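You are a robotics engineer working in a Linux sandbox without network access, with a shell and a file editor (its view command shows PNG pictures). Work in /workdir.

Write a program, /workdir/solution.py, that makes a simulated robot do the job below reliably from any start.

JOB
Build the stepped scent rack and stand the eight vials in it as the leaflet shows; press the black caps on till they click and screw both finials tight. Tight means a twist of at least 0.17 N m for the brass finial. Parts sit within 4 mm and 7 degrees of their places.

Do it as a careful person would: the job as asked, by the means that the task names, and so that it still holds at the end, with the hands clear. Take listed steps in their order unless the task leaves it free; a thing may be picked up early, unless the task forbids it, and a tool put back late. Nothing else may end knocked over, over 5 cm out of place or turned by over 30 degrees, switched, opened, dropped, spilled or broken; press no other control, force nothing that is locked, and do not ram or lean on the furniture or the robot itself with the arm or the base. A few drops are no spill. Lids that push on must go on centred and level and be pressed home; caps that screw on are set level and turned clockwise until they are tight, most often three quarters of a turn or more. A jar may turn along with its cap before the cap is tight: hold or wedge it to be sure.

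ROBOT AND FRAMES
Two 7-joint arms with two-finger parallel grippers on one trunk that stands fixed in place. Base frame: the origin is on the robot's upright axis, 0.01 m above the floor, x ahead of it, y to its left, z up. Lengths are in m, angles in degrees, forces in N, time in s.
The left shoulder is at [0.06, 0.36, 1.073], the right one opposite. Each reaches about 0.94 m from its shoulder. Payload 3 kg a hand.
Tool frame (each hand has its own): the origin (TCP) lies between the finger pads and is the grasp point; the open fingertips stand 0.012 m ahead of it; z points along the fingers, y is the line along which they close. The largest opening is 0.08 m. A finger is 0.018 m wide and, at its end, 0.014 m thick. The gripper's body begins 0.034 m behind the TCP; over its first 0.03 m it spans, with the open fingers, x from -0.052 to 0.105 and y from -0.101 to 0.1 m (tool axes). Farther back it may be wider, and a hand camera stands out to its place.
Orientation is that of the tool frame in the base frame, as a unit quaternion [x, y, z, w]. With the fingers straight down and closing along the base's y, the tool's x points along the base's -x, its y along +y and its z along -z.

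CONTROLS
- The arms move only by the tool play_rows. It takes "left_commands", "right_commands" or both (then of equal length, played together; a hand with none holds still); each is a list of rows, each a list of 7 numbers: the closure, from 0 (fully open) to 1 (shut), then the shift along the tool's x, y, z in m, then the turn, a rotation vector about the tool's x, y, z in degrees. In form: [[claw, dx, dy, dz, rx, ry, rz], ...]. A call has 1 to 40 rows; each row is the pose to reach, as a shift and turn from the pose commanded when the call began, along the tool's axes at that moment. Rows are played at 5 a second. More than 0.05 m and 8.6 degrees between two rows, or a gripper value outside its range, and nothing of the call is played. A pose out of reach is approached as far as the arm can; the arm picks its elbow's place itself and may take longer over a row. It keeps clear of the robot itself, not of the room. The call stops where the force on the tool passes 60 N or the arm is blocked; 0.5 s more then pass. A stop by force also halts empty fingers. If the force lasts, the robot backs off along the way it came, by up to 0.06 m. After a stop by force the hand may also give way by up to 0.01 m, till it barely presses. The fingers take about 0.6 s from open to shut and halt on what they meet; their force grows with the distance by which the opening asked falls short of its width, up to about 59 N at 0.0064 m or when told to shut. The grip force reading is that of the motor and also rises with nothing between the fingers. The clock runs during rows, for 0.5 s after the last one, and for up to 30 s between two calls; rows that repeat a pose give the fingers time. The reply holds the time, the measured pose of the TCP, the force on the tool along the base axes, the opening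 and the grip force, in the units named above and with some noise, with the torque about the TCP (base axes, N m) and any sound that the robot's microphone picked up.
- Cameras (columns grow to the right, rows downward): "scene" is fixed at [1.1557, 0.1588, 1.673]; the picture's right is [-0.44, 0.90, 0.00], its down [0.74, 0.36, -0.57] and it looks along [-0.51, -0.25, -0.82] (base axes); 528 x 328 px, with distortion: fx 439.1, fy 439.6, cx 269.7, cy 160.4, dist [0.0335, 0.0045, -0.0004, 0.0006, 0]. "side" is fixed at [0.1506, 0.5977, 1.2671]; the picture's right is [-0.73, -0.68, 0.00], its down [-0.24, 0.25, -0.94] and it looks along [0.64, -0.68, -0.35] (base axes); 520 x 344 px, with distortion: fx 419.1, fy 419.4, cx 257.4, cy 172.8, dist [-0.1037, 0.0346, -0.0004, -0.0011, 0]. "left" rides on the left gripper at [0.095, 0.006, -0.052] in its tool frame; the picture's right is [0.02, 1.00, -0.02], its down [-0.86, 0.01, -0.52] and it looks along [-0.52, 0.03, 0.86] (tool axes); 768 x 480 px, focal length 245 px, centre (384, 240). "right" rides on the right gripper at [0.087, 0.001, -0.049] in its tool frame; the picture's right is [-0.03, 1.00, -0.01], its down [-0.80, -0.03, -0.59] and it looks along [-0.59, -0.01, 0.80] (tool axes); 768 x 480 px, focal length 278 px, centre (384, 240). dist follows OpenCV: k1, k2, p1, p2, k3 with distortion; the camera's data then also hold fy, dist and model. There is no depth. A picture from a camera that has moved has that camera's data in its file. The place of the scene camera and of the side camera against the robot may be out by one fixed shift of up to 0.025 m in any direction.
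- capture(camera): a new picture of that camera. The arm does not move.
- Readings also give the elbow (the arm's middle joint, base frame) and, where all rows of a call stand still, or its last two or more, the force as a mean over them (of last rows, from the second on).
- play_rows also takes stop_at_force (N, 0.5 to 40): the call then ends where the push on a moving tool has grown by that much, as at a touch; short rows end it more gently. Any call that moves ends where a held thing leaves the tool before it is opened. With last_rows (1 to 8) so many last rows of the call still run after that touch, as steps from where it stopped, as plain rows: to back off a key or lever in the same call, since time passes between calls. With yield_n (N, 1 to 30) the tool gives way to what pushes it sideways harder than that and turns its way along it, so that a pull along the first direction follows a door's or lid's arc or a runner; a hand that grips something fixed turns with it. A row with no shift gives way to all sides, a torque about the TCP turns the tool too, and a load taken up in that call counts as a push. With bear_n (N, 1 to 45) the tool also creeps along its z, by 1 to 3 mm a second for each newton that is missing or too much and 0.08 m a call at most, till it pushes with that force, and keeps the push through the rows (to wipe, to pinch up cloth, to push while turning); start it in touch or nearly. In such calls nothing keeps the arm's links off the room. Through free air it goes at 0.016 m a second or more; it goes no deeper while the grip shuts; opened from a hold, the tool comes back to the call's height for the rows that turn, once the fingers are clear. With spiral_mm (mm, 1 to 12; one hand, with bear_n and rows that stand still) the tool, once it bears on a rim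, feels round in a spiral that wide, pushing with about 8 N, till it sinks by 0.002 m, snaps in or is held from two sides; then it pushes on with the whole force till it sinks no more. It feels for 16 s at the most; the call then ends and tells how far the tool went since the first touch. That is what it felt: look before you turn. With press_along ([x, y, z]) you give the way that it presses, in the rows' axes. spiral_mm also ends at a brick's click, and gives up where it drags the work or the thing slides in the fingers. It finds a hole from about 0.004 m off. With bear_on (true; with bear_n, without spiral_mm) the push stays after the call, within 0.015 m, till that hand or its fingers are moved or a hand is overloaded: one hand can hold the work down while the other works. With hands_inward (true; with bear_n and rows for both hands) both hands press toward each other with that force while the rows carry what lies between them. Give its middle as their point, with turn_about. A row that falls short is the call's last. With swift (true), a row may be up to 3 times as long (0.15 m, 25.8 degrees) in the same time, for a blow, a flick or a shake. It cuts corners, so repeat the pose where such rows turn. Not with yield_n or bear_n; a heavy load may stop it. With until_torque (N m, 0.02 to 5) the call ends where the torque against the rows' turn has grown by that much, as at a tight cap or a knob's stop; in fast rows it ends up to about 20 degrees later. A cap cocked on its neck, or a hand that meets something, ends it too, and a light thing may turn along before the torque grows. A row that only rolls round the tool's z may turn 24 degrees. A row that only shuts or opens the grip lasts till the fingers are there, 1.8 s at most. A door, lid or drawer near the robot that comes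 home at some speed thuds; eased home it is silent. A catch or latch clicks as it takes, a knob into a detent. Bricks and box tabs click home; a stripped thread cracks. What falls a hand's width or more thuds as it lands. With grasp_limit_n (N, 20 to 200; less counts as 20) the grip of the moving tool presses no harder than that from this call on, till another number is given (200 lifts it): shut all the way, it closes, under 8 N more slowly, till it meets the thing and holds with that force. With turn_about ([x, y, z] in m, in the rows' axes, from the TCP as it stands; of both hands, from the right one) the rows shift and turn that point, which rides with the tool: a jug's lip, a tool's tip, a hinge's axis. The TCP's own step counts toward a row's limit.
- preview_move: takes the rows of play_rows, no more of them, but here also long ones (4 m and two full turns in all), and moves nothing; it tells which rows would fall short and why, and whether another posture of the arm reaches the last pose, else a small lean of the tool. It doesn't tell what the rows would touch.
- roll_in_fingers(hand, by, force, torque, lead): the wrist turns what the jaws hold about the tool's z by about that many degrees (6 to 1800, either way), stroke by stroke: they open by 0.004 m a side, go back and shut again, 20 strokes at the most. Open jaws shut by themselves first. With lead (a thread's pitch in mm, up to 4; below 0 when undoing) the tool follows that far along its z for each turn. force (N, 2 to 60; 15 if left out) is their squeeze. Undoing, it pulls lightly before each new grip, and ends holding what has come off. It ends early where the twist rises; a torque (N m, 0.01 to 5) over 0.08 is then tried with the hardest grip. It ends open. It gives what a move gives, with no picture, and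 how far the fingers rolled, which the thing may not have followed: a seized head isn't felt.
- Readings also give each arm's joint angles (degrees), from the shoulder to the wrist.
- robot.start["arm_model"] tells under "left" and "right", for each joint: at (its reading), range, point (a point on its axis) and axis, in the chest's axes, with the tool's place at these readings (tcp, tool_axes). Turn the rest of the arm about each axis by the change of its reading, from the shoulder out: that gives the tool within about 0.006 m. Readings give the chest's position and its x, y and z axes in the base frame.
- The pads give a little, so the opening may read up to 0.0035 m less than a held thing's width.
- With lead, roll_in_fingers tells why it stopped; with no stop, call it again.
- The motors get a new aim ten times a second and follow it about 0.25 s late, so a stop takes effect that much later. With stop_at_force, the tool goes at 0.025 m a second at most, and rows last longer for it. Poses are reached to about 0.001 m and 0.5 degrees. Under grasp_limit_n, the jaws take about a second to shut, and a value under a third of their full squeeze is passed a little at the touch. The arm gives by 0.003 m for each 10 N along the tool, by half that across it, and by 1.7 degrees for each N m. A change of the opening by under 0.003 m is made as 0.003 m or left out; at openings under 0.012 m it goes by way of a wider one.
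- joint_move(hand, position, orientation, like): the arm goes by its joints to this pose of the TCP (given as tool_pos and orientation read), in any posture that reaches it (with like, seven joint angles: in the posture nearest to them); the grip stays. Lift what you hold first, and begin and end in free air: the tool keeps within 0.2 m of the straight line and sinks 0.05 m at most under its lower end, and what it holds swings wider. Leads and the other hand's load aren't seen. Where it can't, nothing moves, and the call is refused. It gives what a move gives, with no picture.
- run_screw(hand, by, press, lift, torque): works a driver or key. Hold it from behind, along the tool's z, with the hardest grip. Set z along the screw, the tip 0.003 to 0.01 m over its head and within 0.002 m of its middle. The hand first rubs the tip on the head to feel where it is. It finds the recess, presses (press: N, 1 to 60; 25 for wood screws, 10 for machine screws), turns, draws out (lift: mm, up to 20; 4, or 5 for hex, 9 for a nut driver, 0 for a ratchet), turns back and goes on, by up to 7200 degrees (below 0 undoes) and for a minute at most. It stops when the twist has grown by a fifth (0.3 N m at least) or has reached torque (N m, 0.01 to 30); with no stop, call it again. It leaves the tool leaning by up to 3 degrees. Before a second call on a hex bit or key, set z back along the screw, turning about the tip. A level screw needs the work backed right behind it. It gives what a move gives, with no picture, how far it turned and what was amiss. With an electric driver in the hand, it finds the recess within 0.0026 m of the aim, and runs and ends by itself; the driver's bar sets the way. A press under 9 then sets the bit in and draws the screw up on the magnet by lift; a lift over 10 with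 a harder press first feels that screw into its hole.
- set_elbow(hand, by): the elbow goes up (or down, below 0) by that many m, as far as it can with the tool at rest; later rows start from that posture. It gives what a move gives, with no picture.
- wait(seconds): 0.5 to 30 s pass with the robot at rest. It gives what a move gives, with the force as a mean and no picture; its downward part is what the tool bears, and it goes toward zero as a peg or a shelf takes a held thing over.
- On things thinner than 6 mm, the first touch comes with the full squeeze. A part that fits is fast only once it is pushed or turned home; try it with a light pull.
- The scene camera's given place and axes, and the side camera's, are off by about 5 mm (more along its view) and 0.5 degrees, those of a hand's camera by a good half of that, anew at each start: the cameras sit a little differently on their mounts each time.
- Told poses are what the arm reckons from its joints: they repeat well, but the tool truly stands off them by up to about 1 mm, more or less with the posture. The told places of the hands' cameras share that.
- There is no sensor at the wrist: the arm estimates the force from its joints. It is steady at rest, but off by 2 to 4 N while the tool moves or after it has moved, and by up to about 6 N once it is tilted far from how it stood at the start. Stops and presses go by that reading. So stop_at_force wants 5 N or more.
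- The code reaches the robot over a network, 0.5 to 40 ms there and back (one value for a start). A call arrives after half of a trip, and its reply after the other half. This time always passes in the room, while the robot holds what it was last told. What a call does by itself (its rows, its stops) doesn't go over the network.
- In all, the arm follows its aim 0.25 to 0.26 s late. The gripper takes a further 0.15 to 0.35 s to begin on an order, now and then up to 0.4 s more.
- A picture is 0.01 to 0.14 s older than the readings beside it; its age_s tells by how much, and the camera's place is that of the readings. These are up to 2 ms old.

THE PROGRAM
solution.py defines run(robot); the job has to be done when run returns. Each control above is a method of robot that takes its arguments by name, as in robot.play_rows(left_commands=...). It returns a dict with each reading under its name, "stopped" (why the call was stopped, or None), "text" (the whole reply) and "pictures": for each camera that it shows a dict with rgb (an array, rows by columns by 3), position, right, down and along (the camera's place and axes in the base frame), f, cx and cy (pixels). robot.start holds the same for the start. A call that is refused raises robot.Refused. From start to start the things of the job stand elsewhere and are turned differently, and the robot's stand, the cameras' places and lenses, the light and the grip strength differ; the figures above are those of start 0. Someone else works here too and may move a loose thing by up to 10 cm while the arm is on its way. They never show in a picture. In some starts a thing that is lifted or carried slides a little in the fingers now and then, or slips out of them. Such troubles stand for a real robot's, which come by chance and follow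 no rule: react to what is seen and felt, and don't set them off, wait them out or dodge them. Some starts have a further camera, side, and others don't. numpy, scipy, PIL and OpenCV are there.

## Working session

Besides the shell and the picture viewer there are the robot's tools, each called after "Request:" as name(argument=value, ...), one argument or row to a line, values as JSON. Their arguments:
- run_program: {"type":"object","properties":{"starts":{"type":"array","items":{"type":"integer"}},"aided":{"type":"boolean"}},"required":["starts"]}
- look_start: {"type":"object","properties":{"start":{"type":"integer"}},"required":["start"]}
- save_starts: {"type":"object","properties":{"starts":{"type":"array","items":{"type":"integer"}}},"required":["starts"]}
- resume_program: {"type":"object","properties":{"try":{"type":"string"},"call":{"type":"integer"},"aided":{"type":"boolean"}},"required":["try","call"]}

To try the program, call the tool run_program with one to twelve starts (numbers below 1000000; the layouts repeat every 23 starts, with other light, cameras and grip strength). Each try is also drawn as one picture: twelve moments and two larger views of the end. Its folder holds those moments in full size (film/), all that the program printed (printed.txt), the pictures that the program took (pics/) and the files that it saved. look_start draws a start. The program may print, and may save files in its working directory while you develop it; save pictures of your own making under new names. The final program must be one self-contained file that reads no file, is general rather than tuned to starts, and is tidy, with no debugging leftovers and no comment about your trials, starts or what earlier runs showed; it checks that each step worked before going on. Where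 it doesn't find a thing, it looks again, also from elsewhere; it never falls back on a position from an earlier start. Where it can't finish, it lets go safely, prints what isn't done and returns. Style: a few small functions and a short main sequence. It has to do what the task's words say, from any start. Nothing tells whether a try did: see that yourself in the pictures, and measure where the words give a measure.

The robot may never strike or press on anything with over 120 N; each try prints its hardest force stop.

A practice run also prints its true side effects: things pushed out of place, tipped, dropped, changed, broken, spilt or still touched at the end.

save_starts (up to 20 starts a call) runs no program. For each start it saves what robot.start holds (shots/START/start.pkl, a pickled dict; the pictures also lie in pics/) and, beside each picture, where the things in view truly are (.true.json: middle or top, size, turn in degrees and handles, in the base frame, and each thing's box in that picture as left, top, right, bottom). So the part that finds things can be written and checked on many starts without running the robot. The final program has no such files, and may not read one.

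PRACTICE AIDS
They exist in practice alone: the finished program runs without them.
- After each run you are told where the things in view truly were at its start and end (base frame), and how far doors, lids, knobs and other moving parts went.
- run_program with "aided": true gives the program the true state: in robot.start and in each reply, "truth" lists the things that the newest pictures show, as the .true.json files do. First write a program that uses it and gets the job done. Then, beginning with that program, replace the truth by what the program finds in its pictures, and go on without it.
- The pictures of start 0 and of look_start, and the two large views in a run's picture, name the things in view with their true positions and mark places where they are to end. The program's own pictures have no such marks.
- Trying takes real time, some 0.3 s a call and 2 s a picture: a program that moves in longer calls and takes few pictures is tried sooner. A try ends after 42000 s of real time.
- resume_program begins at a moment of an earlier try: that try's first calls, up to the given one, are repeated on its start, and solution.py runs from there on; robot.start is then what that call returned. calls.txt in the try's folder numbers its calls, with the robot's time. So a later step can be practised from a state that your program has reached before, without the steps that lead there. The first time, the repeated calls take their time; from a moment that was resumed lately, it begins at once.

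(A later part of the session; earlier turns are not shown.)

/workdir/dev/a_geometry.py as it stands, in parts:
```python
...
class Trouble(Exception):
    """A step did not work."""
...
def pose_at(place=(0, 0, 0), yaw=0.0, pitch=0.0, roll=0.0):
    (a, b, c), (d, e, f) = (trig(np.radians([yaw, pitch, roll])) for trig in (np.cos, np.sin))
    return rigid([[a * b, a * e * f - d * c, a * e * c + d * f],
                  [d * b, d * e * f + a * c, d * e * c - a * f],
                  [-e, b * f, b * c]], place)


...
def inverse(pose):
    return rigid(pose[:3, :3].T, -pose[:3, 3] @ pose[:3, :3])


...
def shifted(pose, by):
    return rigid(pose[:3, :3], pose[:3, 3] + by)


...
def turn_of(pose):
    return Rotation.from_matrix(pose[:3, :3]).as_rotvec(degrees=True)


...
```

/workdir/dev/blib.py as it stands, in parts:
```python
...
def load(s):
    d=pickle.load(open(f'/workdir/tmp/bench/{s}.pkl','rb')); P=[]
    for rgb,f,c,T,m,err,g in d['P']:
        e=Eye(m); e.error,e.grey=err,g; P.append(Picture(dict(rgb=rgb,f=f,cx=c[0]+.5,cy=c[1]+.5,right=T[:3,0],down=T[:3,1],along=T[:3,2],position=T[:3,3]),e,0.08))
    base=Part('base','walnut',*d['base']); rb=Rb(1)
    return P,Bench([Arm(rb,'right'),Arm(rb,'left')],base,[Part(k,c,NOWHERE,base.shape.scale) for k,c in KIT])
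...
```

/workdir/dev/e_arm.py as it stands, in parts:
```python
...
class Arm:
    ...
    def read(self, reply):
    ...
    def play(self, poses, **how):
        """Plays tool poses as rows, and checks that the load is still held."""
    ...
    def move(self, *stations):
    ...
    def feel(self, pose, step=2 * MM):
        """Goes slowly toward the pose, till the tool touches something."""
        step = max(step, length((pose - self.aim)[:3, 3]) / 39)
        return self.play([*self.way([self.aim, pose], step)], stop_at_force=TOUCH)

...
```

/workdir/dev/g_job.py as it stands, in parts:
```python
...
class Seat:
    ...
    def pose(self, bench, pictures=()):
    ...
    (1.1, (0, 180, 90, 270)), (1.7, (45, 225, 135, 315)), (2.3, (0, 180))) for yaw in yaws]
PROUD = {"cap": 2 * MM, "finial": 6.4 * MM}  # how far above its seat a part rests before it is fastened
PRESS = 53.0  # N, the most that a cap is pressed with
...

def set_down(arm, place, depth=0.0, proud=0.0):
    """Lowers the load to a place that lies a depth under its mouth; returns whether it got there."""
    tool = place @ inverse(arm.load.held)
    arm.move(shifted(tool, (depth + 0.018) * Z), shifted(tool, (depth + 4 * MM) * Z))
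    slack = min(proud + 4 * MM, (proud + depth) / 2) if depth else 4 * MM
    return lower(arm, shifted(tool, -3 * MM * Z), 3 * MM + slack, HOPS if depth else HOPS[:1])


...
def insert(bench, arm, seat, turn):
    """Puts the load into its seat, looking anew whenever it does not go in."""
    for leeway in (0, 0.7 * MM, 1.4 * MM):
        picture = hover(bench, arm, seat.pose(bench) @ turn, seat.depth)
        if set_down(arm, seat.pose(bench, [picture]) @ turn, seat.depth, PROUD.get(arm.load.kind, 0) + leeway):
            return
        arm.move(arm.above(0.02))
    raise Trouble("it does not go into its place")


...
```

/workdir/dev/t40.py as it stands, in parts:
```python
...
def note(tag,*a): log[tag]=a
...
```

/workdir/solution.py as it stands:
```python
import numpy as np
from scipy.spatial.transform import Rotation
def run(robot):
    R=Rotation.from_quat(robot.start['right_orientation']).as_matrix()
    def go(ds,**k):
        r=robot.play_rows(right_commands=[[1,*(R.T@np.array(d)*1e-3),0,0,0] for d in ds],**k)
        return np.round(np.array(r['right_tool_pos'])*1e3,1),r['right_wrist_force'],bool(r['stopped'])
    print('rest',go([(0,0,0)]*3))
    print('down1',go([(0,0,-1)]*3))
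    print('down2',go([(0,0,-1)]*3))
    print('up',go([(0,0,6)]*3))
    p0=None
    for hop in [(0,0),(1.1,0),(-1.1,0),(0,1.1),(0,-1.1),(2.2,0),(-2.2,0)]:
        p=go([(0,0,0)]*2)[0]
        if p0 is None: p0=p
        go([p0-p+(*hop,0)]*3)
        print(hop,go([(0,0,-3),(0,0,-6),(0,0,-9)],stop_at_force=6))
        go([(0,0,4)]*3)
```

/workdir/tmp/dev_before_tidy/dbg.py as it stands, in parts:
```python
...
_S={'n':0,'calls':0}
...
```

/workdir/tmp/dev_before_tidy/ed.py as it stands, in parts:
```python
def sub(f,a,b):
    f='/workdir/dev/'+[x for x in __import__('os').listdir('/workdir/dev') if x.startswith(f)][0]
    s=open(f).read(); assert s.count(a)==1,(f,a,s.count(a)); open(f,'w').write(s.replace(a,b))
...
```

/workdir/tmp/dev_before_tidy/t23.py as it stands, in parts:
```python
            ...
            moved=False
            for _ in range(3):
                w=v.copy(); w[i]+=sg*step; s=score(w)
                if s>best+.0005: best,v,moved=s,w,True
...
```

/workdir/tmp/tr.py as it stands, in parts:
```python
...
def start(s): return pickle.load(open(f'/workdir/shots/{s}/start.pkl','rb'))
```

```bash
cd /workdir; cp tmp/final_v2.py solution.py
for d in runs/0[12-3]*_start*; do if grep -q -i "slipped" $d/printed.txt 2>/dev/null; then echo "$d: $(grep -i 'slipped' $d/printed.txt | grep -v TROUBLE | cut -c1-30 | tr '\n' ';') => $(grep -E '^(Done|Not done)|DONE' $d/printed.txt | head -1| cut -c1-70)"; fi; done; echo; grep -l -E "DONE|^Done" runs/*/printed.txt | wc -l; cat dev/drop.py; cat dev/dbg.py; cat dev/t17.py
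```

```text
runs/021_start16:  => Not done: black cap: no hand can get at it. That step and those after 
runs/021_start5:  => Not done: black cap: no hand can get at it. That step and those after 
runs/023_start16:  => 1190/234 DONE 
runs/025_start16:  => 1298/168 DONE 
runs/026_start53:  => 835/169 DONE 
runs/026_start54:  => 689/117 DONE 
runs/027_start64:  => Not done: brass finial: no hand can get at it. That step and those aft
runs/027_start67:  => 681/117 DONE 
runs/030_start53:  => 888/130 DONE 
runs/031_start85:  => Not done: brass finial: no hand can get at it. That step and those aft
runs/032_start12:  => Not done: oak side: no hand can get at it. That step and those after i
runs/032_start19:  => 130/36 DONE 
runs/032_start2:  => Not done: oak side: no hand can get at it. That step and those after i
runs/032_start6:  => 130/36 DONE 
runs/033_start1:  => Not done: oak side: no hand can get at it. That step and those after i
runs/033_start15:  => Not done: oak side: no hand can get at it. That step and those after i
runs/033_start2:  => 134/38 DONE 
runs/033_start20:  => Not done: oak side: no hand can get at it. That step and those after i
runs/034_start106: brass finial: it slipped out o; => Done: the rack is built and the vials stand in it.
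runs/034_start109: oak side: it slipped out of th; => Done: the rack is built and the vials stand in it.
runs/034_start111: brass finial: it slipped out o; => Done: the rack is built and the vials stand in it.
runs/037_start122: maple three well rail: it slip; => Not done: maple three well rail: no hand can get at it. Not fitted: ma
runs/037_start123: black cap: it slipped out of t; => Not done: brass finial: no hand can get at it. Not fitted: red vial, o

57

# ======== practice: let go of a part on purpose
KIND='side'; UNTIL=3
_pick=pick; _mount=mount
def pick(bench,part,plan):
    _pick(bench,part,plan)
    if part.kind==KIND and not _S.get('dropped'):
        _S['dropped']=1; arm=plan.arm
        rng=np.random.default_rng(int(abs(arm.robot.start['left_tool_pos'][0])*1e4))
        to=arm.within_reach(rigid((pose_at(yaw=rng.uniform(-35,35),roll=rng.uniform(-6,6))@arm.aim)[:3,:3],arm.aim[:3,3]+np.r_[rng.uniform(-.03,0),rng.uniform(-.04,0),0]+Z*rng.uniform(.03,.09)))
        arm.move(arm.within_reach(shifted(arm.aim,Z*(to[2,3]-arm.aim[2,3]))),clear_above(bench,arm,to,.003))
        arm.load=None; arm.grip(arm.opening+.008); arm.grip(0)
        note('DROPPED'); raise Trouble('it slipped')
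def mount(bench,*a):
    r=_mount(bench,*a)
    if len(bench.rack)>=UNTIL: note('DONE'); raise Done
    return r


# ======== development hooks
import pickle, time
np.set_printoptions(precision=1,suppress=True,linewidth=170)
_S={'n':0,'calls':0}
def watch(b): _S['bench']=b
def extra(rep):
    known=('time:','left_','right_','chest','left j','right j')
    t=' | '.join(l for l in rep['text'].split('\n') if not l.startswith(known))
    import re
    return re.sub(r'stopped in row (\d+) \(\w+ hand\): the force on the tool changed by as much as was asked.*?got','touch',t)[:300]
def note(tag,*a):
    if tag=='fits': return
    if a and isinstance(a[0],Part):
        p=a[0]; s='%s %.2f'%(p.name,a[1])
        if len(a)>2: s+=' d%s r%s'%((p.middle-a[2].middle)/MM,turn_of(inverse(a[2].pose)@p.pose))
        else: s+=' %s yaw %.1f tilt %.0f'%(p.middle/MM,yaw_of(p.pose),tilt_of(p.pose))
    elif a and isinstance(a[0],Plan):
        pl,part=a; u=part.pose@pl.pick@pl.grasp.pose; v=pl.place@pl.grasp.pose
        s='%s%s %.0f[w%.0f/%.0f %.0f/%.0f>%.0f/%.0f]'%(pl.arm.name,' RELAY' if pl.relay else '',pl.cost,pl.grasp.width*1000,pl.grasp.opening*1000,yaw_of(u),180-tilt_of(u),yaw_of(v),180-tilt_of(v))
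    else: s=' '.join(extra(x) if isinstance(x,dict) else str(x) for x in a)
    print('%d/%d'%(_S['calls'],_S['n']),tag,s,flush=True)
_picture=Arm.picture
def _pic(self):
    p=_picture(self); _S['n']+=1; b=_S.get('bench')
    d=dict(png=cv2.imencode('.png',p.rgb)[1],f=p.focal,centre=p.centre,told=p.told,open=self.opening,arm=self.name,eye=(self.eye.mount,self.eye.error,self.eye.grey),call=_S['calls'])
    if b: d.update(parts=[(q.kind,q.colour,q.pose,q.shape.scale) for q in b.parts],rack=len(b.rack),held=[getattr(q,'held',None) for q in b.parts],mat=b.mat.pose)
    pickle.dump(d,open('p%03d.pkl'%_S['n'],'wb'))
    return p
Arm.picture=_pic
class Done(Exception): pass
def stop_here(arm,part,grasp,tool):
    b=_S['bench']
    pickle.dump(dict(aim=arm.aim,held=part.held,grasp=tuple(grasp),tool=tool,parts=[(q.kind,q.colour,q.pose,q.shape.scale) for q in b.parts]),open('stop.pkl','wb')); raise Done
class Count:
    def __init__(s,r): s.r=r; s.start=r.start; s.Refused=r.Refused
    def __getattr__(s,n):
        def f(**k):
            _S['calls']+=1
            return getattr(s.r,n)(**k)
        return f
_run=run
def run(robot):
    try: _run(Count(robot))
    except Done: pass
    except Exception:
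        import traceback; print(traceback.format_exc()[-900:])
    print(' '*3000+'end')
exec(open('/workdir/dev/devlib.py').read())
class Rb:
    def __init__(s,k): s.start=pickle.load(open(f'/workdir/shots/{k}/start.pkl','rb'))
    def capture(s,camera): return s.start
def desc(pl,part):
    a=part.pose@pl.pick@pl.grasp.pose; b=pl.place@pl.grasp.pose
    return '%s%s %.0f[w%.0f %.0f/%.0f>%.0f/%.0f]'%(pl.arm.name[0].upper(),'*' if pl.relay else '',pl.cost,pl.grasp.opening*1000,yaw_of(a),180-tilt_of(a),yaw_of(b),180-tilt_of(b))
for s in map(int,sys.argv[1:]):
    P=load_parts(s)[:-1]; rb=Rb(s); B=Bench([Arm(rb,'right'),Arm(rb,'left')],P[0],P[1:]); b=B.base
    for p in B.loose:
        if tilt_of(p.pose)<6: p.pose=pose_at(p.pose[:3,3],yaw_of(p.pose))
    goals=[('side',b.at(0,y,6)) for y in (-90,90)]+[(RAILS[i],b.at(STEPS[i][0],0,6+STEPS[i][1])) for i in (0,1)]+[('cap',b.at(STEPS[i][0],y,20+STEPS[i][1])) for i in (0,1) for y in (-90,90)]+[(RAILS[2],b.at(40,0,89.8))]+[('finial',b.at(40,y,103.8)) for y in (-90,90)]+[('vial',b.at(STEPS[i][0],y,10+STEPS[i][1])) for i in (2,1,0) for y in WELLS[RAILS[i]]]
    out=''; t=time.time(); last=None
    for kind,G in goals:
        part=min([p for p in B.loose if p.kind==kind][:1 if kind=='vial' else 9],key=lambda p:carries(B,p,[G],2)[0].cost)
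        for bu in []:
            try: pl=plan_carry(B,bu,None); out+=' BURDEN '+bu.name+desc(pl,bu); bu.pose=pl.place
            except Trouble: out+=' BURDENFAIL '+bu.name
        if kind!=last: out+=' '+kind[:3]+':'; last=kind
        for k in range(4):
            try: pl=plan_carry(B,part,G)
            except Trouble: out+=' FAIL'; break
            if pl.cost>5: out+=' '+desc(pl,part)
            else: out+=' '+pl.arm.name[0]
            part.pose=pl.place
            if not pl.relay: break
        part.pose=G
        if kind=='finial':
            t0=time.time(); a,g,st=plan_stroke(B,part); out+=' S(%s %d %.0f/%.0f %.0fs)'%(a.name[0],len(st),yaw_of(st[0]),180-tilt_of(st[0]),time.time()-t0)
        B.loose.remove(part); B.rack.append(part)
    print(s,out,'%.0fs'%(time.time()-t),flush=True)
```

```bash
cd /workdir; cat dev/ed.py dev/mk.sh; python - <<'EOF'
exec(open('dev/ed.py').read())
sub('g_','''def set_down(arm, place, depth=0.0, proud=0.0):
    """Lowers the load to a place that lies a depth under its mouth; returns whether it got there."""
    tool = place @ inverse(arm.load.held)
    arm.move(shifted(tool, (depth + 0.018) * Z), shifted(tool, (depth + 4 * MM) * Z))
''','''def feel_pin(arm):
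    """The tool's height when the finial in it stands on top of the pin below, beside its hole."""
    over = arm.aim
    beside = over @ pose_at(3.5 * MM * Y)
    arm.move(beside)
    arm.feel(shifted(beside, -9 * MM * Z), step=3 * MM)
    height = arm.pose[2, 3]
    arm.move(beside, over)
    return height


def set_down(arm, place, depth=0.0):
    """Lowers the load to a place that lies a depth under its mouth; returns whether it got there."""
    tool, proud = place @ inverse(arm.load.held), PROUD.get(arm.load.kind, 0)
    arm.move(shifted(tool, (depth + 0.018) * Z), shifted(tool, (depth + 4 * MM) * Z))
    if depth and arm.load.kind == "finial":  # it sinks by too little to go by a height that was only seen
        tool[2, 3] = feel_pin(arm) - depth
        note("pin", (tool - place @ inverse(arm.load.held))[2, 3] / MM)
''')
sub('g_','''    for leeway in (0, 0.7 * MM, 1.4 * MM):
''','''    for _ in range(3):
''')
sub('g_',''', seat.depth, PROUD.get(arm.load.kind, 0) + leeway):''',''', seat.depth):''')
sub('g_','"finial": 6.4 * MM}','"finial": 6.1 * MM}')
EOF
grep -h "placed brass" runs/0[23]*/printed.txt | sed 's/.*d\[//; s/\].*//' | awk '{print $3}' | sort -n | tr '\n' ' '; echo; grep -h -B3 "placed brass" runs/02[5-9]*/printed.txt runs/03*/printed.txt | grep lower | sed 's/.*lower//' | awk '{print $1, $(NF-1)}' | tr '\n' ';' ; grep -h LOST runs/*/printed.txt | cut -c1-150
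```

```text
def sub(f,a,b):
    f='/workdir/dev/'+[x for x in __import__('os').listdir('/workdir/dev') if x.startswith(f)][0]
    s=open(f).read(); assert s.count(a)==1,(f,a,s.count(a)); open(f,'w').write(s.replace(a,b))
def between(f,a,b,new):
    f='/workdir/dev/'+[x for x in __import__('os').listdir('/workdir/dev') if x.startswith(f)][0]
    s=open(f).read(); i=s.index(a); j=s.index(b,i) if b else len(s); open(f,'w').write(s[:i]+new+s[j:])
cd /workdir; cat dev/[a-z]_*.py dev/dbg.py > solution.py; python -m pyflakes solution.py 2>/dev/null | head; python -c "import ast;ast.parse(open('/workdir/solution.py').read())"
-0.8 -0.8 -0.8 -0.7 -0.6 -0.6 -0.6 -0.5 -0.5 -0.5 -0.5 -0.5 -0.5 -0.4 -0.4 -0.4 -0.4 -0.4 -0.4 -0.3 -0.3 -0.3 -0.3 -0.3 -0.3 -0.3 -0.3 -0.3 -0.3 -0.2 -0.2 -0.2 -0.2 -0.2 -0.2 -0.2 -0.2 -0.1 -0.1 -0.1 -0.1 -0.1 -0.1 -0. -0. -0. -0. -0. -0. -0. 0. 0. 0.1 0.1 0.1 0.2 0.2 0.2 0.2 0.2 0.3 0.3 0.4 0.8 0.8 3.8 4. 4.1 4.1 4.1 4.3 4.4 4.4 4.4 4.4 4.5 4.5 4.6 4.6 4.7 4.7 4.7 4.7 4.8 4.8 4.8 4.8 4.8 4.8 4.9 5. 5.1 5.2 5.2 5.3 5.3 5.3 5.4 5.5 5.7 5.7 5.8 5.8 5.8 5.9 5.9 5.9 6. 6. 6. 6. 6. 6.1 6.1 6.2 6.2 6.3 6.3 6.3 6.3 6.3 6.4 6.4 6.4 6.5 6.6 6.8 6.9 6.9 7. 7.1 
0 9.9];0 9.2];1 9.9];0 8.6];0 9.7];0 9.4];0 8.6];0 8.1];0 8.2];0 7.5];0 9.8];0 9.5];0 7.7];0 7.4];0 8.4];0 7.9];0 7.8];0 7.5];0 8.3];0 8.6];0 ];0 9.3];0 9.4];0 8.6];0 8.2];0 9.2];1 8.7];0 8.3];0 7.2];0 7.2];0 ];0 7.9];0 7.8];0 7.4];0 ];0 7.3];0 10.5];0 9.2];0 9.9];0 9.9];0 8.7];0 8.6];0 7.8];0 7.6];0 9.1];0 8.5];0 10.2];0 9.5];0 7.8];1 7.4];0 9.4];0 9.5];0 8.3];0 7.8];0 8.9];0 ];96/27 LOST 0.0 [-0.1 -0.4 -0. ] stopped in row 3 (left hand): the held thing left the tool; the commanded pose is now the measured one
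130/39 LOST 0.0 [-0.2 -0.5  0.1] stopped in row 3 (left hand): the held thing left the tool; the commanded pose is now the measured one
1234/150 LOST 0.0085 [ 36.6 -75.9   0.3] stopped in row 4 (left hand): the held thing left the tool; the commanded pose is now the measured one
507/109 LOST 0.0 [ 28.6 -27.5  -1.6] stopped in row 5 (right hand): the held thing left the tool; the commanded pose is now the measured one
105/31 LOST 0.0 [-0.1  0.2  0.2] stopped in row 3 (right hand): the held thing left the tool; the commanded pose is now the measured one
259/48 LOST 0.0 [0.7 0.  0.7] stopped in row 3 (right hand): the held thing left the tool; the commanded pose is now the measured one
432/77 LOST 0.0 [0.2 0.4 0.5] stopped in row 3 (right hand): the held thing left the tool; the commanded pose is now the measured one
101/26 LOST 0.0 [ 0.5 -1.1  0.3] stopped in row 3 (right hand): the held thing left the tool; the commanded pose is now the measured one
123/31 LOST 0.0 [-4.3 22.5 96.9] stopped in row 5 (right hand): the held thing left the tool; the commanded pose is now the measured one
284/54 LOST 0.0 [ 0.6 -0.6  0.4] stopped in row 3 (right hand): the held thing left the tool; the commanded pose is now the measured one
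355/71 LOST 0.0 [ 42.1   1.  103.4] heard: thud | stopped in row 6 (right hand): the held thing left the tool; the commanded pose is now the measured 
```

```bash
cd /workdir; cat > dev/drop2.py <<'EOF'

# ======== practice: let go of parts on purpose, somewhere on their way
KINDS=@KINDS@; SKIP=@SKIP@; LAST=@LAST@
_hover=hover; _mount=mount; _S['rng']=None; _S['gone']=set()
def hover(bench,arm,place,depth=0.0):
    part=arm.load
    if _S['rng'] is None: _S['rng']=np.random.default_rng(int(abs(arm.robot.start['left_tool_pos'][0])*1e4))
    if depth and part.kind in KINDS and id(part) not in _S['gone']:
        _S['gone'].add(id(part))
        def move(*stations):
            del arm.move
            poses=[*arm.way([arm.aim,*stations]),stations[-1],stations[-1]][:40]
            k=int(_S['rng'].integers(0,max(1,len(poses)-3))); poses=(poses+[poses[-1]]*3)[:k+3]
            steps=[inverse(arm.aim)@p for p in poses]
            rows=[np.r_[1-(0 if i<k else arm.opening+.004)/OPEN,s[:3,3],turn_of(s)].tolist() for i,s in enumerate(steps)]
            arm.read(arm.robot.play_rows(**{arm.name+'_commands':rows})); arm.aim=poses[-1]; arm.load=None
            arm.play([arm.aim]*3); note('DROPPED',k); raise Trouble('it slipped')
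        arm.move=move
    return _hover(bench,arm,place,depth)
def tighten(*a): pass
def mount(bench,kind,seat,*a):
    if kind in SKIP: return
    r=_mount(bench,kind,seat,*a)
    if not any(p.kind==LAST for p in bench.loose): note('DONE'); raise Done
    return r
EOF
cat > dev/mkdrop.sh <<'EOF'
cd /workdir; cat dev/[a-z]_*.py dev/dbg.py > solution.py; sed "s/@KINDS@/$1/; s/@SKIP@/$2/; s/@LAST@/$3/" dev/drop2.py >> solution.py; python -c "import ast;ast.parse(open('/workdir/solution.py').read())"
EOF
bash dev/mkdrop.sh "RAILS+('finial',)" "('cap',)" "'finial'"; tail -5 solution.py
```

```text
def mount(bench,kind,seat,*a):
    if kind in SKIP: return
    r=_mount(bench,kind,seat,*a)
    if not any(p.kind==LAST for p in bench.loose): note('DONE'); raise Done
    return r
```

Request:
run_program(
  starts=[1,2,3,4,6,7,10,12],
)

```text
start 1: the program ran to its end; ended at 570 s after 243 calls; force stops 0; side effects: organ cap11 on the floor; picture: runs/041_start1/film.png
truly, at the start (base frame, m): stepped side middle [0.761, -0.104, 0.874], turned 85.0 degrees; stepped side middle [0.765, -0.053, 0.874], turned 85.0 degrees; three well rail middle [0.751, -0.495, 0.835], turned 88.0 degrees; red essence vial middle [0.652, 0.075, 0.847], turned 12.0 degrees; green essence vial middle [0.82, -0.003, 0.847], turned -91.0 degrees; orange essence vial middle [0.708, 0.024, 0.847], turned -30.0 degrees; three well rail middle [0.63, -0.488, 0.835], turned 78.0 degrees; pink essence vial middle [0.663, -0.042, 0.847], turned 162.0 degrees; yellow essence vial middle [0.752, 0.043, 0.847], turned -1.0 degrees; teal essence vial middle [0.699, 0.068, 0.847], turned -170.0 degrees; two well rail middle [0.686, -0.493, 0.835], turned 83.0 degrees;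 purple essence vial middle [0.769, -0.007, 0.847], turned 10.0 degrees; blue essence vial middle [0.657, 0.006, 0.847], turned -158.0 degrees; black pin cap middle [0.604, -0.08, 0.821], turned -12.0 degrees; black pin cap middle [0.6, -0.289, 0.829], turned 122.0 degrees; black pin cap middle [0.635, -0.232, 0.829], turned 85.0 degrees
truly, at the end (base frame, m): stepped side middle [0.757, -0.173, 0.88], turned -95.0 degrees; stepped side middle [0.741, -0.346, 0.88], turned -95.0 degrees; three well rail middle [-0.106, -0.185, 0.064], turned 155.0 degrees; red essence vial middle [0.652, 0.075, 0.847], turned 12.0 degrees; green essence vial middle [0.82, -0.003, 0.847], turned -91.0 degrees; orange essence vial middle [0.708, 0.024, 0.847], turned -30.0 degrees; three well rail middle [0.63, -0.488, 0.835], turned 78.0 degrees; pink essence vial middle [0.663, -0.042, 0.847], turned 162.0 degrees; yellow essence vial middle [0.752, 0.043, 0.847], turned -1.0 degrees; teal essence vial middle [0.699, 0.068, 0.847], turned -170.0 degrees; two well rail middle [0.686, -0.493, 0.835], turned 83.0 degrees; purple essence vial middle [0.769, -0.007, 0.847], turned 10.0 degrees; blue essence vial middle [0.657, 0.006, 0.847], turned -158.0 degrees; black pin cap middle [0.604, -0.08, 0.821], turned -12.0 degrees; black pin cap middle [0.6, -0.289, 0.829], turned 122.0 degrees; black pin cap middle [0.635, -0.232, 0.829], turned 85.0 degrees
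                                                                                                                                                                                                                                                                                                                                                                                                                                                                                                                                                                                                                                                                                                                                                                                                                                                                                                                                                                                                                                                                                                                                                                                                                                                                                                                                                                                                                                                                                                                                                                                                                                                                                                                                                                                                                                                                                                                                                                                                                                                                                                                                                                                                                                                                                                                                                                                                                                                                                                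                                                                                                end

start 2: the program ran to its end; ended at 622 s after 282 calls; force stops 0; side effects: none; picture: runs/041_start2/film.png
truly, at the start (base frame, m): stepped side middle [0.721, -0.133, 0.886], turned 88.0 degrees; stepped side middle [0.726, -0.055, 0.886], turned 86.0 degrees; three well rail middle [0.661, -0.517, 0.847], turned 90.0 degrees; red essence vial middle [0.804, 0.031, 0.859], turned 7.0 degrees; teal essence vial middle [0.746, -0.004, 0.859], turned -89.0 degrees; purple essence vial middle [0.794, -0.019, 0.859], turned 67.0 degrees; three well rail middle [0.574, -0.493, 0.847], turned 82.0 degrees; pink essence vial middle [0.68, 0.084, 0.859], turned -36.0 degrees; orange essence vial middle [0.616, 0.085, 0.859], turned -49.0 degrees; green essence vial middle [0.601, 0.037, 0.859], turned -153.0 degrees; two well rail middle [0.751, -0.506, 0.847], turned 98.0 degrees; yellow essence vial middle [0.682, -0.016, 0.859], turned 161.0 degrees; blue essence vial middle [0.603, -0.023, 0.859], turned 71.0 degrees; black pin cap middle [0.569, -0.267, 0.841], turned -175.0 degrees; black pin cap middle [0.582, -0.3, 0.841], turned -164.0 degrees; black pin cap middle [0.593, -0.116, 0.841], turned -125.0 degrees
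truly, at the end (base frame, m): stepped side middle [0.72, -0.175, 0.892], turned -93.0 degrees; stepped side middle [0.711, -0.352, 0.892], turned -94.0 degrees; three well rail middle [0.676, -0.261, 0.874], turned 87.0 degrees; red essence vial middle [0.804, 0.031, 0.859], turned 7.0 degrees; teal essence vial middle [0.746, -0.004, 0.859], turned -89.0 degrees; purple essence vial middle [0.794, -0.019, 0.859], turned 67.0 degrees; three well rail middle [0.732, -0.271, 0.877], turned 49.0 degrees; pink essence vial middle [0.68, 0.084, 0.859], turned -36.0 degrees; orange essence vial middle [0.616, 0.085, 0.859], turned -49.0 degrees; green essence vial middle [0.601, 0.037, 0.859], turned -153.0 degrees; two well rail middle [0.751, -0.506, 0.847], turned 98.0 degrees; yellow essence vial middle [0.682, -0.016, 0.859], turned 161.0 degrees; blue essence vial middle [0.603, -0.023, 0.859], turned 71.0 degrees; black pin cap middle [0.569, -0.267, 0.841], turned -175.0 degrees; black pin cap middle [0.582, -0.3, 0.841], turned -164.0 degrees; black pin cap middle [0.593, -0.116, 0.841], turned -125.0 degrees
                                                                                                                                                                                                                                                                                                                                                                                                                                                                                                                                                                                                                                                                                                                                                                                                                                                                                                                                                                                                                                                                                                                                                                                                                                                                                                                 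                                                                                                                                                                                                                                                                                                                                                                                                                                                                                                                                                                                                                                                                                                                                                                                                                                                                                                                                                                                                                                                                                                                                                                                                                                                                               end

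start 3: the program ran to its end; ended at 881 s after 441 calls; force stops 0; side effects: none; picture: runs/041_start3/film.png
truly, at the start (base frame, m): stepped side middle [0.747, 0.059, 0.889], turned 91.0 degrees; stepped side middle [0.747, 0.111, 0.889], turned 91.0 degrees; three well rail middle [0.718, -0.348, 0.85], turned 91.0 degrees; red essence vial middle [0.694, 0.215, 0.862], turned -86.0 degrees; teal essence vial middle [0.726, 0.158, 0.862], turned 127.0 degrees; purple essence vial middle [0.744, 0.235, 0.862], turned 129.0 degrees; three well rail middle [0.611, -0.389, 0.846], turned 94.0 degrees; pink essence vial middle [0.684, 0.152, 0.862], turned -72.0 degrees; orange essence vial middle [0.782, 0.173, 0.862], turned 73.0 degrees; green essence vial middle [0.628, 0.2, 0.862], turned -2.0 degrees; two well rail middle [0.779, -0.335, 0.85], turned 84.0 degrees; yellow essence vial middle [0.623, 0.114, 0.862], turned 46.0 degrees; blue essence vial middle [0.618, 0.16, 0.862], turned 152.0 degrees; black pin cap middle [0.588, -0.074, 0.836], turned -88.0 degrees; black pin cap middle [0.656, 0.071, 0.844], turned 166.0 degrees; black pin cap middle [0.59, -0.168, 0.836], turned -8.0 degrees
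truly, at the end (base frame, m): stepped side middle [0.754, -0.189, 0.895], turned -89.0 degrees; stepped side middle [0.752, -0.011, 0.895], turned -89.0 degrees; three well rail middle [0.714, -0.101, 0.877], turned 91.0 degrees; red essence vial middle [0.694, 0.216, 0.862], turned -86.0 degrees; teal essence vial middle [0.726, 0.158, 0.862], turned 127.0 degrees; purple essence vial middle [0.744, 0.235, 0.862], turned 129.0 degrees; three well rail middle [0.754, -0.099, 0.905], turned 91.0 degrees; pink essence vial middle [0.684, 0.152, 0.862], turned -72.0 degrees; orange essence vial middle [0.782, 0.173, 0.862], turned 73.0 degrees; green essence vial middle [0.628, 0.2, 0.862], turned -2.0 degrees; two well rail middle [0.76, -0.152, 0.918], turned 67.0 degrees; yellow essence vial middle [0.623, 0.114, 0.862], turned 46.0 degrees; blue essence vial middle [0.618, 0.16, 0.862], turned 152.0 degrees; black pin cap middle [0.588, -0.074, 0.836], turned -88.0 degrees; black pin cap middle [0.656, 0.071, 0.844], turned 166.0 degrees; black pin cap middle [0.59, -0.168, 0.836], turned -8.0 degrees
                                                                                                                                                                                                                                                                                                                                                                                                                                                                                                                                                                                                                                                                                                                                                                                                                                                                                                                                                                                                                                                                                                                                                                                                                                                                                                                           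                                                                                                                                                                                                                                                                                                                                                                                                                                                                                                                                                                                                                                                                                                                                                                                                                                                                                                                                                                                                                                                                                                                                                                                                                                                                     end

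start 4: the program ran to its end; ended at 647 s after 299 calls; force stops 0; side effects: none; picture: runs/041_start4/film.png
truly, at the start (base frame, m): stepped side middle [0.778, -0.038, 0.885], turned 94.0 degrees; stepped side middle [0.766, 0.031, 0.885], turned 96.0 degrees; three well rail middle [0.773, -0.41, 0.848], turned 103.0 degrees; red essence vial middle [0.705, 0.069, 0.859], turned 44.0 degrees; purple essence vial middle [0.691, 0.152, 0.859], turned -67.0 degrees; teal essence vial middle [0.647, 0.152, 0.859], turned 3.0 degrees; three well rail middle [0.71, -0.401, 0.848], turned 107.0 degrees; yellow essence vial middle [0.733, 0.147, 0.859], turned 165.0 degrees; pink essence vial middle [0.816, 0.086, 0.859], turned -20.0 degrees; blue essence vial middle [0.659, 0.09, 0.859], turned -94.0 degrees; two well rail middle [0.864, -0.387, 0.848], turned 103.0 degrees; orange essence vial middle [0.754, 0.11, 0.859], turned 177.0 degrees; green essence vial middle [0.808, 0.145, 0.859], turned -124.0 degrees; black pin cap middle [0.636, -0.224, 0.834], turned 0.0 degrees; black pin cap middle [0.71, -0.272, 0.841], turned -158.0 degrees; black pin cap middle [0.641, -0.07, 0.841], turned -52.0 degrees
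truly, at the end (base frame, m): stepped side middle [0.8, -0.256, 0.891], turned -84.0 degrees; stepped side middle [0.781, -0.085, 0.891], turned -84.0 degrees; three well rail middle [0.753, -0.175, 0.873], turned 96.0 degrees; red essence vial middle [0.705, 0.069, 0.859], turned 44.0 degrees; purple essence vial middle [0.691, 0.152, 0.859], turned -67.0 degrees; teal essence vial middle [0.647, 0.152, 0.859], turned 3.0 degrees; three well rail middle [0.791, -0.17, 0.9], turned 96.0 degrees; yellow essence vial middle [0.733, 0.147, 0.859], turned 165.0 degrees; pink essence vial middle [0.816, 0.086, 0.859], turned -20.0 degrees; blue essence vial middle [0.659, 0.09, 0.859], turned -94.0 degrees; two well rail middle [0.864, -0.387, 0.848], turned 103.0 degrees; orange essence vial middle [0.754, 0.11, 0.859], turned 177.0 degrees; green essence vial middle [0.808, 0.145, 0.859], turned -124.0 degrees; black pin cap middle [0.636, -0.224, 0.834], turned 0.0 degrees; black pin cap middle [0.71, -0.272, 0.841], turned -158.0 degrees; black pin cap middle [0.641, -0.07, 0.841], turned -52.0 degrees
                                                                                                                                                                                                                                                                                                                                                                                                                                                                                                                                                                                                                                                                                                                                                                                                                                                                                                                                                                                                                                                                                                                                                                                                                                                                                                                            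                                                                                                                                                                                                                                                                                                                                                                                                                                                                                                                                                                                                                                                                                                                                                                                                                                                                                                                                                                                                                                                                                                                                                                                                                                                                    end

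start 6: the program ran to its end; ended at 621 s after 294 calls; force stops 0; side effects: none; picture: runs/041_start6/film.png
truly, at the start (base frame, m): stepped side middle [0.739, -0.064, 0.881], turned 93.0 degrees; stepped side middle [0.737, -0.014, 0.881], turned 93.0 degrees; three well rail middle [0.723, -0.452, 0.842], turned 87.0 degrees; red essence vial middle [0.674, 0.115, 0.854], turned -50.0 degrees; green essence vial middle [0.63, 0.105, 0.854], turned -135.0 degrees; orange essence vial middle [0.764, 0.048, 0.854], turned 12.0 degrees; three well rail middle [0.642, -0.462, 0.842], turned 84.0 degrees; pink essence vial middle [0.596, -0.003, 0.854], turned -132.0 degrees; yellow essence vial middle [0.785, 0.076, 0.854], turned -10.0 degrees; teal essence vial middle [0.661, 0.036, 0.854], turned 43.0 degrees; two well rail middle [0.785, -0.445, 0.842], turned 80.0 degrees; purple essence vial middle [0.714, 0.108, 0.854], turned 10.0 degrees; blue essence vial middle [0.725, 0.034, 0.854], turned 111.0 degrees; black pin cap middle [0.638, -0.014, 0.836], turned -90.0 degrees; black pin cap middle [0.579, -0.077, 0.828], turned 85.0 degrees; black pin cap middle [0.652, -0.185, 0.836], turned -180.0 degrees
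truly, at the end (base frame, m): stepped side middle [0.745, -0.132, 0.886], turned -87.0 degrees; stepped side middle [0.754, -0.306, 0.886], turned -87.0 degrees; three well rail middle [0.668, -0.335, 0.84], turned 120.0 degrees; red essence vial middle [0.674, 0.115, 0.854], turned -50.0 degrees; green essence vial middle [0.63, 0.105, 0.854], turned -135.0 degrees; orange essence vial middle [0.764, 0.048, 0.854], turned 12.0 degrees; three well rail middle [0.644, -0.465, 0.842], turned 91.0 degrees; pink essence vial middle [0.597, -0.003, 0.854], turned -132.0 degrees; yellow essence vial middle [0.785, 0.076, 0.854], turned -10.0 degrees; teal essence vial middle [0.661, 0.036, 0.854], turned 43.0 degrees; two well rail middle [0.785, -0.445, 0.842], turned 80.0 degrees; purple essence vial middle [0.714, 0.108, 0.854], turned 10.0 degrees; blue essence vial middle [0.725, 0.034, 0.854], turned 111.0 degrees; black pin cap middle [0.638, -0.014, 0.836], turned -90.0 degrees; black pin cap middle [0.579, -0.077, 0.828], turned 85.0 degrees; black pin cap middle [0.653, -0.185, 0.836], turned -180.0 degrees
                                                                                                                                                                                                                                                                                                                                                                                                                                                                                                                                                                                                                                                                                                                                                                                                                                                                                                                                                                                                                                                                                                                                                                                                                                                                                                                  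                                                                                                                                                                                                                                                                                                                                                                                                                                                                                                                                                                                                                                                                                                                                                                                                                                                                                                                                                                                                                                                                                                                                                                                                                                                                              end

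start 7: the program ran to its end; ended at 626 s after 286 calls; force stops 0; side effects: none; picture: runs/041_start7/film.png
truly, at the start (base frame, m): stepped side middle [0.754, 0.044, 0.875], turned 91.0 degrees; stepped side middle [0.756, 0.096, 0.875], turned 94.0 degrees; three well rail middle [0.817, -0.349, 0.837], turned 91.0 degrees; red essence vial middle [0.726, 0.168, 0.848], turned -82.0 degrees; teal essence vial middle [0.689, 0.123, 0.848], turned -56.0 degrees; purple essence vial middle [0.792, 0.214, 0.848], turned 160.0 degrees; three well rail middle [0.656, -0.356, 0.837], turned 90.0 degrees; pink essence vial middle [0.679, 0.181, 0.848], turned 103.0 degrees; orange essence vial middle [0.747, 0.125, 0.848], turned 39.0 degrees; green essence vial middle [0.651, 0.11, 0.848], turned -77.0 degrees; two well rail middle [0.734, -0.378, 0.837], turned 106.0 degrees; yellow essence vial middle [0.619, 0.144, 0.848], turned 29.0 degrees; blue essence vial middle [0.792, 0.164, 0.848], turned 151.0 degrees; black pin cap middle [0.768, 0.003, 0.83], turned 167.0 degrees; black pin cap middle [0.599, 0.059, 0.823], turned -129.0 degrees; black pin cap middle [0.654, -0.096, 0.83], turned 114.0 degrees
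truly, at the end (base frame, m): stepped side middle [0.772, -0.208, 0.88], turned -88.0 degrees; stepped side middle [0.766, -0.036, 0.88], turned -88.0 degrees; three well rail middle [0.815, -0.3, 0.873], turned 95.0 degrees; red essence vial middle [0.726, 0.168, 0.848], turned -82.0 degrees; teal essence vial middle [0.689, 0.123, 0.848], turned -56.0 degrees; purple essence vial middle [0.792, 0.214, 0.848], turned 160.0 degrees; three well rail middle [0.731, -0.125, 0.863], turned 92.0 degrees; pink essence vial middle [0.679, 0.181, 0.848], turned 103.0 degrees; orange essence vial middle [0.747, 0.125, 0.848], turned 39.0 degrees; green essence vial middle [0.651, 0.11, 0.848], turned -77.0 degrees; two well rail middle [0.734, -0.378, 0.837], turned 106.0 degrees; yellow essence vial middle [0.619, 0.144, 0.848], turned 29.0 degrees; blue essence vial middle [0.792, 0.164, 0.848], turned 151.0 degrees; black pin cap middle [0.768, 0.003, 0.83], turned 167.0 degrees; black pin cap middle [0.599, 0.059, 0.823], turned -129.0 degrees; black pin cap middle [0.654, -0.096, 0.83], turned 114.0 degrees
                                                                                                                                                                                                                                                                                                                                                                                                                                                                                                                                                                                                                                                                                                                                                                                                                                                                                                                                                                                                                                                                                                                                                                                                                                                                                                                          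                                                                                                                                                                                                                                                                                                                                                                                                                                                                                                                                                                                                                                                                                                                                                                                                                                                                                                                                                                                                                                                                                                                                                                                                                                                                      end

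start 10: the program ran to its end; ended at 1182 s after 658 calls; force stops 0; side effects: none; picture: runs/041_start10/film.png
truly, at the start (base frame, m): stepped side middle [0.739, -0.135, 0.875], turned 87.0 degrees; stepped side middle [0.73, -0.103, 0.875], turned 88.0 degrees; three well rail middle [0.686, -0.531, 0.836], turned -85.0 degrees; red essence vial middle [0.667, -0.032, 0.848], turned -156.0 degrees; purple essence vial middle [0.79, -0.024, 0.848], turned 34.0 degrees; teal essence vial middle [0.806, 0.037, 0.848], turned 10.0 degrees; three well rail middle [0.621, -0.518, 0.836], turned 88.0 degrees; orange essence vial middle [0.711, -0.061, 0.848], turned 79.0 degrees; green essence vial middle [0.606, -0.028, 0.848], turned -87.0 degrees; pink essence vial middle [0.748, 0.007, 0.848], turned 156.0 degrees; two well rail middle [0.755, -0.534, 0.836], turned -93.0 degrees; blue essence vial middle [0.683, 0.045, 0.848], turned -50.0 degrees; yellow essence vial middle [0.623, 0.035, 0.848], turned -168.0 degrees; black pin cap middle [0.579, -0.168, 0.822], turned -68.0 degrees; black pin cap middle [0.605, -0.116, 0.83], turned 131.0 degrees; black pin cap middle [0.646, -0.219, 0.83], turned 172.0 degrees
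truly, at the end (base frame, m): stepped side middle [0.73, -0.378, 0.88], turned -93.0 degrees; stepped side middle [0.738, -0.203, 0.88], turned -93.0 degrees; three well rail middle [0.696, -0.289, 0.862], turned -93.0 degrees; red essence vial middle [0.667, -0.032, 0.848], turned -156.0 degrees; purple essence vial middle [0.79, -0.024, 0.848], turned 34.0 degrees; teal essence vial middle [0.806, 0.037, 0.848], turned 10.0 degrees; three well rail middle [0.734, -0.29, 0.89], turned 87.0 degrees; orange essence vial middle [0.711, -0.061, 0.848], turned 79.0 degrees; green essence vial middle [0.606, -0.028, 0.848], turned -87.0 degrees; pink essence vial middle [0.748, 0.007, 0.848], turned 156.0 degrees; two well rail middle [0.773, -0.292, 0.917], turned -93.0 degrees; blue essence vial middle [0.683, 0.045, 0.848], turned -50.0 degrees; yellow essence vial middle [0.623, 0.035, 0.848], turned -168.0 degrees; black pin cap middle [0.579, -0.168, 0.822], turned -68.0 degrees; black pin cap middle [0.605, -0.116, 0.83], turned 131.0 degrees; black pin cap middle [0.629, -0.202, 0.83], turned 143.0 degrees
                                                                                                                                                                                                                                                                                                                                                                                                                                                                                                                                                                                                                                                                                                                                                                                                                                                                                                                                                                                                                                                                                                                                                                                                                                                                                                                    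                                                                                                                                                                                                                                                                                                                                                                                                                                                                                                                                                                                                                                                                                                                                                                                                                                                                                                                                                                                                                                                                                                                                                                                                                                                                            end

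start 12: the program ran to its end; ended at 708 s after 328 calls; force stops 0; side effects: none; picture: runs/041_start12/film.png
truly, at the start (base frame, m): stepped side middle [0.695, 0.017, 0.879], turned 92.0 degrees; stepped side middle [0.693, 0.068, 0.879], turned 92.0 degrees; three well rail middle [0.684, -0.375, 0.84], turned 90.0 degrees; red essence vial middle [0.691, 0.185, 0.852], turned -120.0 degrees; green essence vial middle [0.636, 0.095, 0.852], turned 60.0 degrees; teal essence vial middle [0.67, 0.115, 0.852], turned 95.0 degrees; three well rail middle [0.738, -0.406, 0.84], turned 90.0 degrees; orange essence vial middle [0.724, 0.168, 0.852], turned -144.0 degrees; yellow essence vial middle [0.619, 0.139, 0.852], turned 140.0 degrees; blue essence vial middle [0.757, 0.106, 0.852], turned -71.0 degrees; two well rail middle [0.59, -0.397, 0.84], turned 76.0 degrees; pink essence vial middle [0.559, 0.172, 0.852], turned -24.0 degrees; purple essence vial middle [0.595, 0.096, 0.852], turned -175.0 degrees; black pin cap middle [0.556, -0.052, 0.834], turned -56.0 degrees; black pin cap middle [0.608, -0.086, 0.834], turned -174.0 degrees; black pin cap middle [0.598, -0.007, 0.834], turned 67.0 degrees
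truly, at the end (base frame, m): stepped side middle [0.709, -0.226, 0.885], turned -88.0 degrees; stepped side middle [0.701, -0.051, 0.885], turned -88.0 degrees; three well rail middle [0.715, -0.177, 0.884], turned 58.0 degrees; red essence vial middle [0.691, 0.185, 0.852], turned -120.0 degrees; green essence vial middle [0.636, 0.095, 0.852], turned 60.0 degrees; teal essence vial middle [0.67, 0.115, 0.852], turned 95.0 degrees; three well rail middle [0.666, -0.14, 0.867], turned 92.0 degrees; orange essence vial middle [0.724, 0.168, 0.852], turned -144.0 degrees; yellow essence vial middle [0.619, 0.139, 0.852], turned 140.0 degrees; blue essence vial middle [0.757, 0.106, 0.852], turned -71.0 degrees; two well rail middle [0.59, -0.397, 0.84], turned 77.0 degrees; pink essence vial middle [0.559, 0.172, 0.852], turned -24.0 degrees; purple essence vial middle [0.595, 0.096, 0.852], turned -175.0 degrees; black pin cap middle [0.556, -0.052, 0.834], turned -56.0 degrees; black pin cap middle [0.608, -0.086, 0.834], turned -174.0 degrees; black pin cap middle [0.598, -0.007, 0.834], turned 67.0 degrees
                                                                                                                                                                                                                                                                                                                                                                                                                                                                                                                                                                                                                                                                                                                                                                                                                                                                                                                                                                                                                                                                                                                                                                                                                                                                                                                    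                                                                                                                                                                                                                                                                                                                                                                                                                                                                                                                                                                                                                                                                                                                                                                                                                                                                                                                                                                                                                                                                                                                                                                                                                                                                            end
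```

```bash
cd /workdir; cp tmp/final_v2.py solution.py; for s in 1 2 3 4 6 7 10 12; do echo "--- $s"; grep -E "==|DROPPED|TROUBLE|DONE|pin |Error|^.*found.*(rail|finial)" runs/041_start$s/printed.txt | awk '/DROPPED/{d=1} d' | sed 's/maple //; s/ well rail//; s/TROUBLE.*: /T:/; s/no hand can get at it/nohand/' | grep -v "it slipped" | cut -c1-70 | awk '!/nohand/||n++<1' | head -16 | tr '\n' ';'; echo; done; python - <<'EOF'
import cv2,numpy as np,glob,pickle
ims=[]
for s in (2,3,4,6,7,12):
    fs=sorted(glob.glob(f'/workdir/runs/041_start{s}/p*.pkl'))
    d=pickle.load(open(fs[-9],'rb')); im=cv2.imdecode(d['png'],1)[...,::-1].copy(); cv2.putText(im,str(s),(20,40),0,1,(0,255,0),2); ims.append(im[:380,100:660])
cv2.imwrite('/workdir/tmp/m.png',np.vstack([np.hstack(ims[:3]),np.hstack(ims[3:])]))
EOF
```

```text
--- 1
102/26 DROPPED 3;130/36 found three 0.29 [605.9 -10.9 828.4] yaw -5.1 tilt 4;138/38 T:it is not seen;164/48 found three 0.32 [587.5 -61.6 804.6] yaw -5.2 tilt 12;164/48 T:nohand;191/58 found three 0.29 [ 565.7 -456.   828.9] yaw -5.2 tilt 4;228/72 found three 0.29 [ 579.8 -290.4  825.1] yaw -5.2 tilt 12;
--- 2
102/26 DROPPED 2;130/36 found three 0.77 [ 659.7 -500.3  847.2] yaw 0.3 tilt 0;157/41 == three;170/43 DROPPED 8;198/53 found three 0.52 [ 678.4 -214.5  873.3] yaw -3.2 tilt 0;198/53 T:nohand;225/63 found three 0.60 [ 676.4 -246.6  873.5] yaw -3.1 tilt 1;252/73 found three 0.55 [ 678.5 -214.8  872.1] yaw -3.3 tilt 2;278/83 found three 0.60 [ 677.8 -214.   873.6] yaw -2.9 tilt 1;
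--- 3
108/26 DROPPED 9;136/36 found three 0.74 [ 713.1 -100.9  876.9] yaw 0.3 tilt 0;136/36 found brass finial 0.54 [ 563.8 -263.9  837.7] yaw -152.5 tilt ;162/41 == three;175/43 DROPPED 1;203/53 found three 0.74 [ 587.4 -391.   839.7] yaw 0.6 tilt 14;229/58 == two;242/60 DROPPED 7;270/70 found two 0.58 [ 759.1 -153.8  918.6] yaw -23.6 tilt 0;290/72 T:the fingers do not get round it;318/82 found two 0.54 [ 758.6 -152.7  919. ] yaw -23.2 tilt 0;339/84 T:the fingers do not get round it;367/94 found two 0.53 [ 759.6 -152.3  918.5] yaw -23.0 tilt 1;367/94 found brass finial 0.53 [ 563.9 -263.8  837.2] yaw 169.2 tilt 1;388/96 T:the fingers do not get round it;417/106 found two 0.54 [ 759.3 -152.2  918.9] yaw -23.1 tilt 0;
--- 4
121/29 DROPPED 1;149/39 found three 0.82 [ 772.7 -388.9  847.1] yaw 12.2 tilt 1;175/44 == three;188/46 DROPPED 9;216/56 found three 0.54 [ 748.5 -130.3  873. ] yaw 6.1 tilt 1;216/56 T:nohand;242/66 found three 0.52 [ 751.1 -157.4  874. ] yaw 6.3 tilt 0;269/76 found three 0.53 [ 748.6 -130.7  873.3] yaw 6.0 tilt 2;295/86 found three 0.48 [ 748.3 -129.8  874.1] yaw 6.7 tilt 1;
--- 6
102/26 DROPPED 5;130/36 found three 0.45 [ 667.7 -339.4  848.1] yaw 26.7 tilt 31;130/36 found brass finial 0.59 [ 590.9 -316.2  834.3] yaw 42.3 tilt 37;145/38 T:the fingers do not hold it;173/48 found three 0.51 [ 666.  -335.2  839.3] yaw 29.4 tilt 3;194/50 T:the fingers do not get round it;222/60 found three 0.45 [ 667.  -335.   840.1] yaw 29.4 tilt 3;222/60 found brass finial 0.51 [ 591.  -316.   835.4] yaw -69.0 tilt 3;242/62 T:the fingers do not get round it;270/72 found three 0.53 [ 667.4 -335.   838.7] yaw 29.6 tilt 2;291/74 T:the fingers do not get round it;
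--- 7
108/26 DROPPED 8;136/36 found three 0.84 [ 730.7 -126.7  862.1] yaw 2.2 tilt 0;162/41 == three;175/43 DROPPED 4;203/53 found three 0.51 [ 732.6 -170.1  863.3] yaw 1.7 tilt 1;203/53 T:nohand;229/63 found three 0.55 [729.6 -77.4 863.2] yaw 2.6 tilt 1;256/73 found three 0.46 [ 732.6 -170.9  863.8] yaw 1.8 tilt 2;256/73 found brass finial 0.56 [ 617.4 -343.8  829. ] yaw 45.0 tilt 25;282/83 found three 0.47 [ 733.2 -169.7  862.5] yaw 1.8 tilt 0;
--- 10
106/26 DROPPED 8;134/36 found three 0.70 [ 644.2 -326.1  840.6] yaw -2.6 tilt 6;161/41 == three;174/43 DROPPED 3;202/53 found three 0.76 [ 655.5 -472.4  840.2] yaw 9.0 tilt 11;229/58 == two;242/60 DROPPED 2;297/75 == brass finial;310/77 DROPPED 8;338/87 found brass finial 0.62 [ 769.2 -379.8  941.5] yaw -11.9 tilt 0;359/90 pin 8.566516078971075;387/91 pin 8.543687527739928;415/92 pin 8.95751910857756;437/92 T:it does not go into its place;472/103 found brass finial 0.63 [ 783.3 -374.3  937.3] yaw 176.2 tilt ;516/115 found brass finial 0.81 [ 598.4 -543.4  836.3] yaw 0.0 tilt 0;
--- 12
146/38 DROPPED 8;174/48 found three 0.74 [ 584.2 -212.   833.8] yaw -14.4 tilt 1;204/53 == three;217/55 DROPPED 7;245/65 found three 0.49 [ 667.4 -186.6  866.7] yaw 2.5 tilt 1;245/65 T:nohand;271/75 found three 0.55 [664.  -93.3 867.3] yaw 2.6 tilt 1;298/85 found three 0.56 [663.8 -93.7 867. ] yaw 2.3 tilt 1;324/95 found three 0.55 [ 665.3 -122.2  866.8] yaw 2.4 tilt 1;
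```

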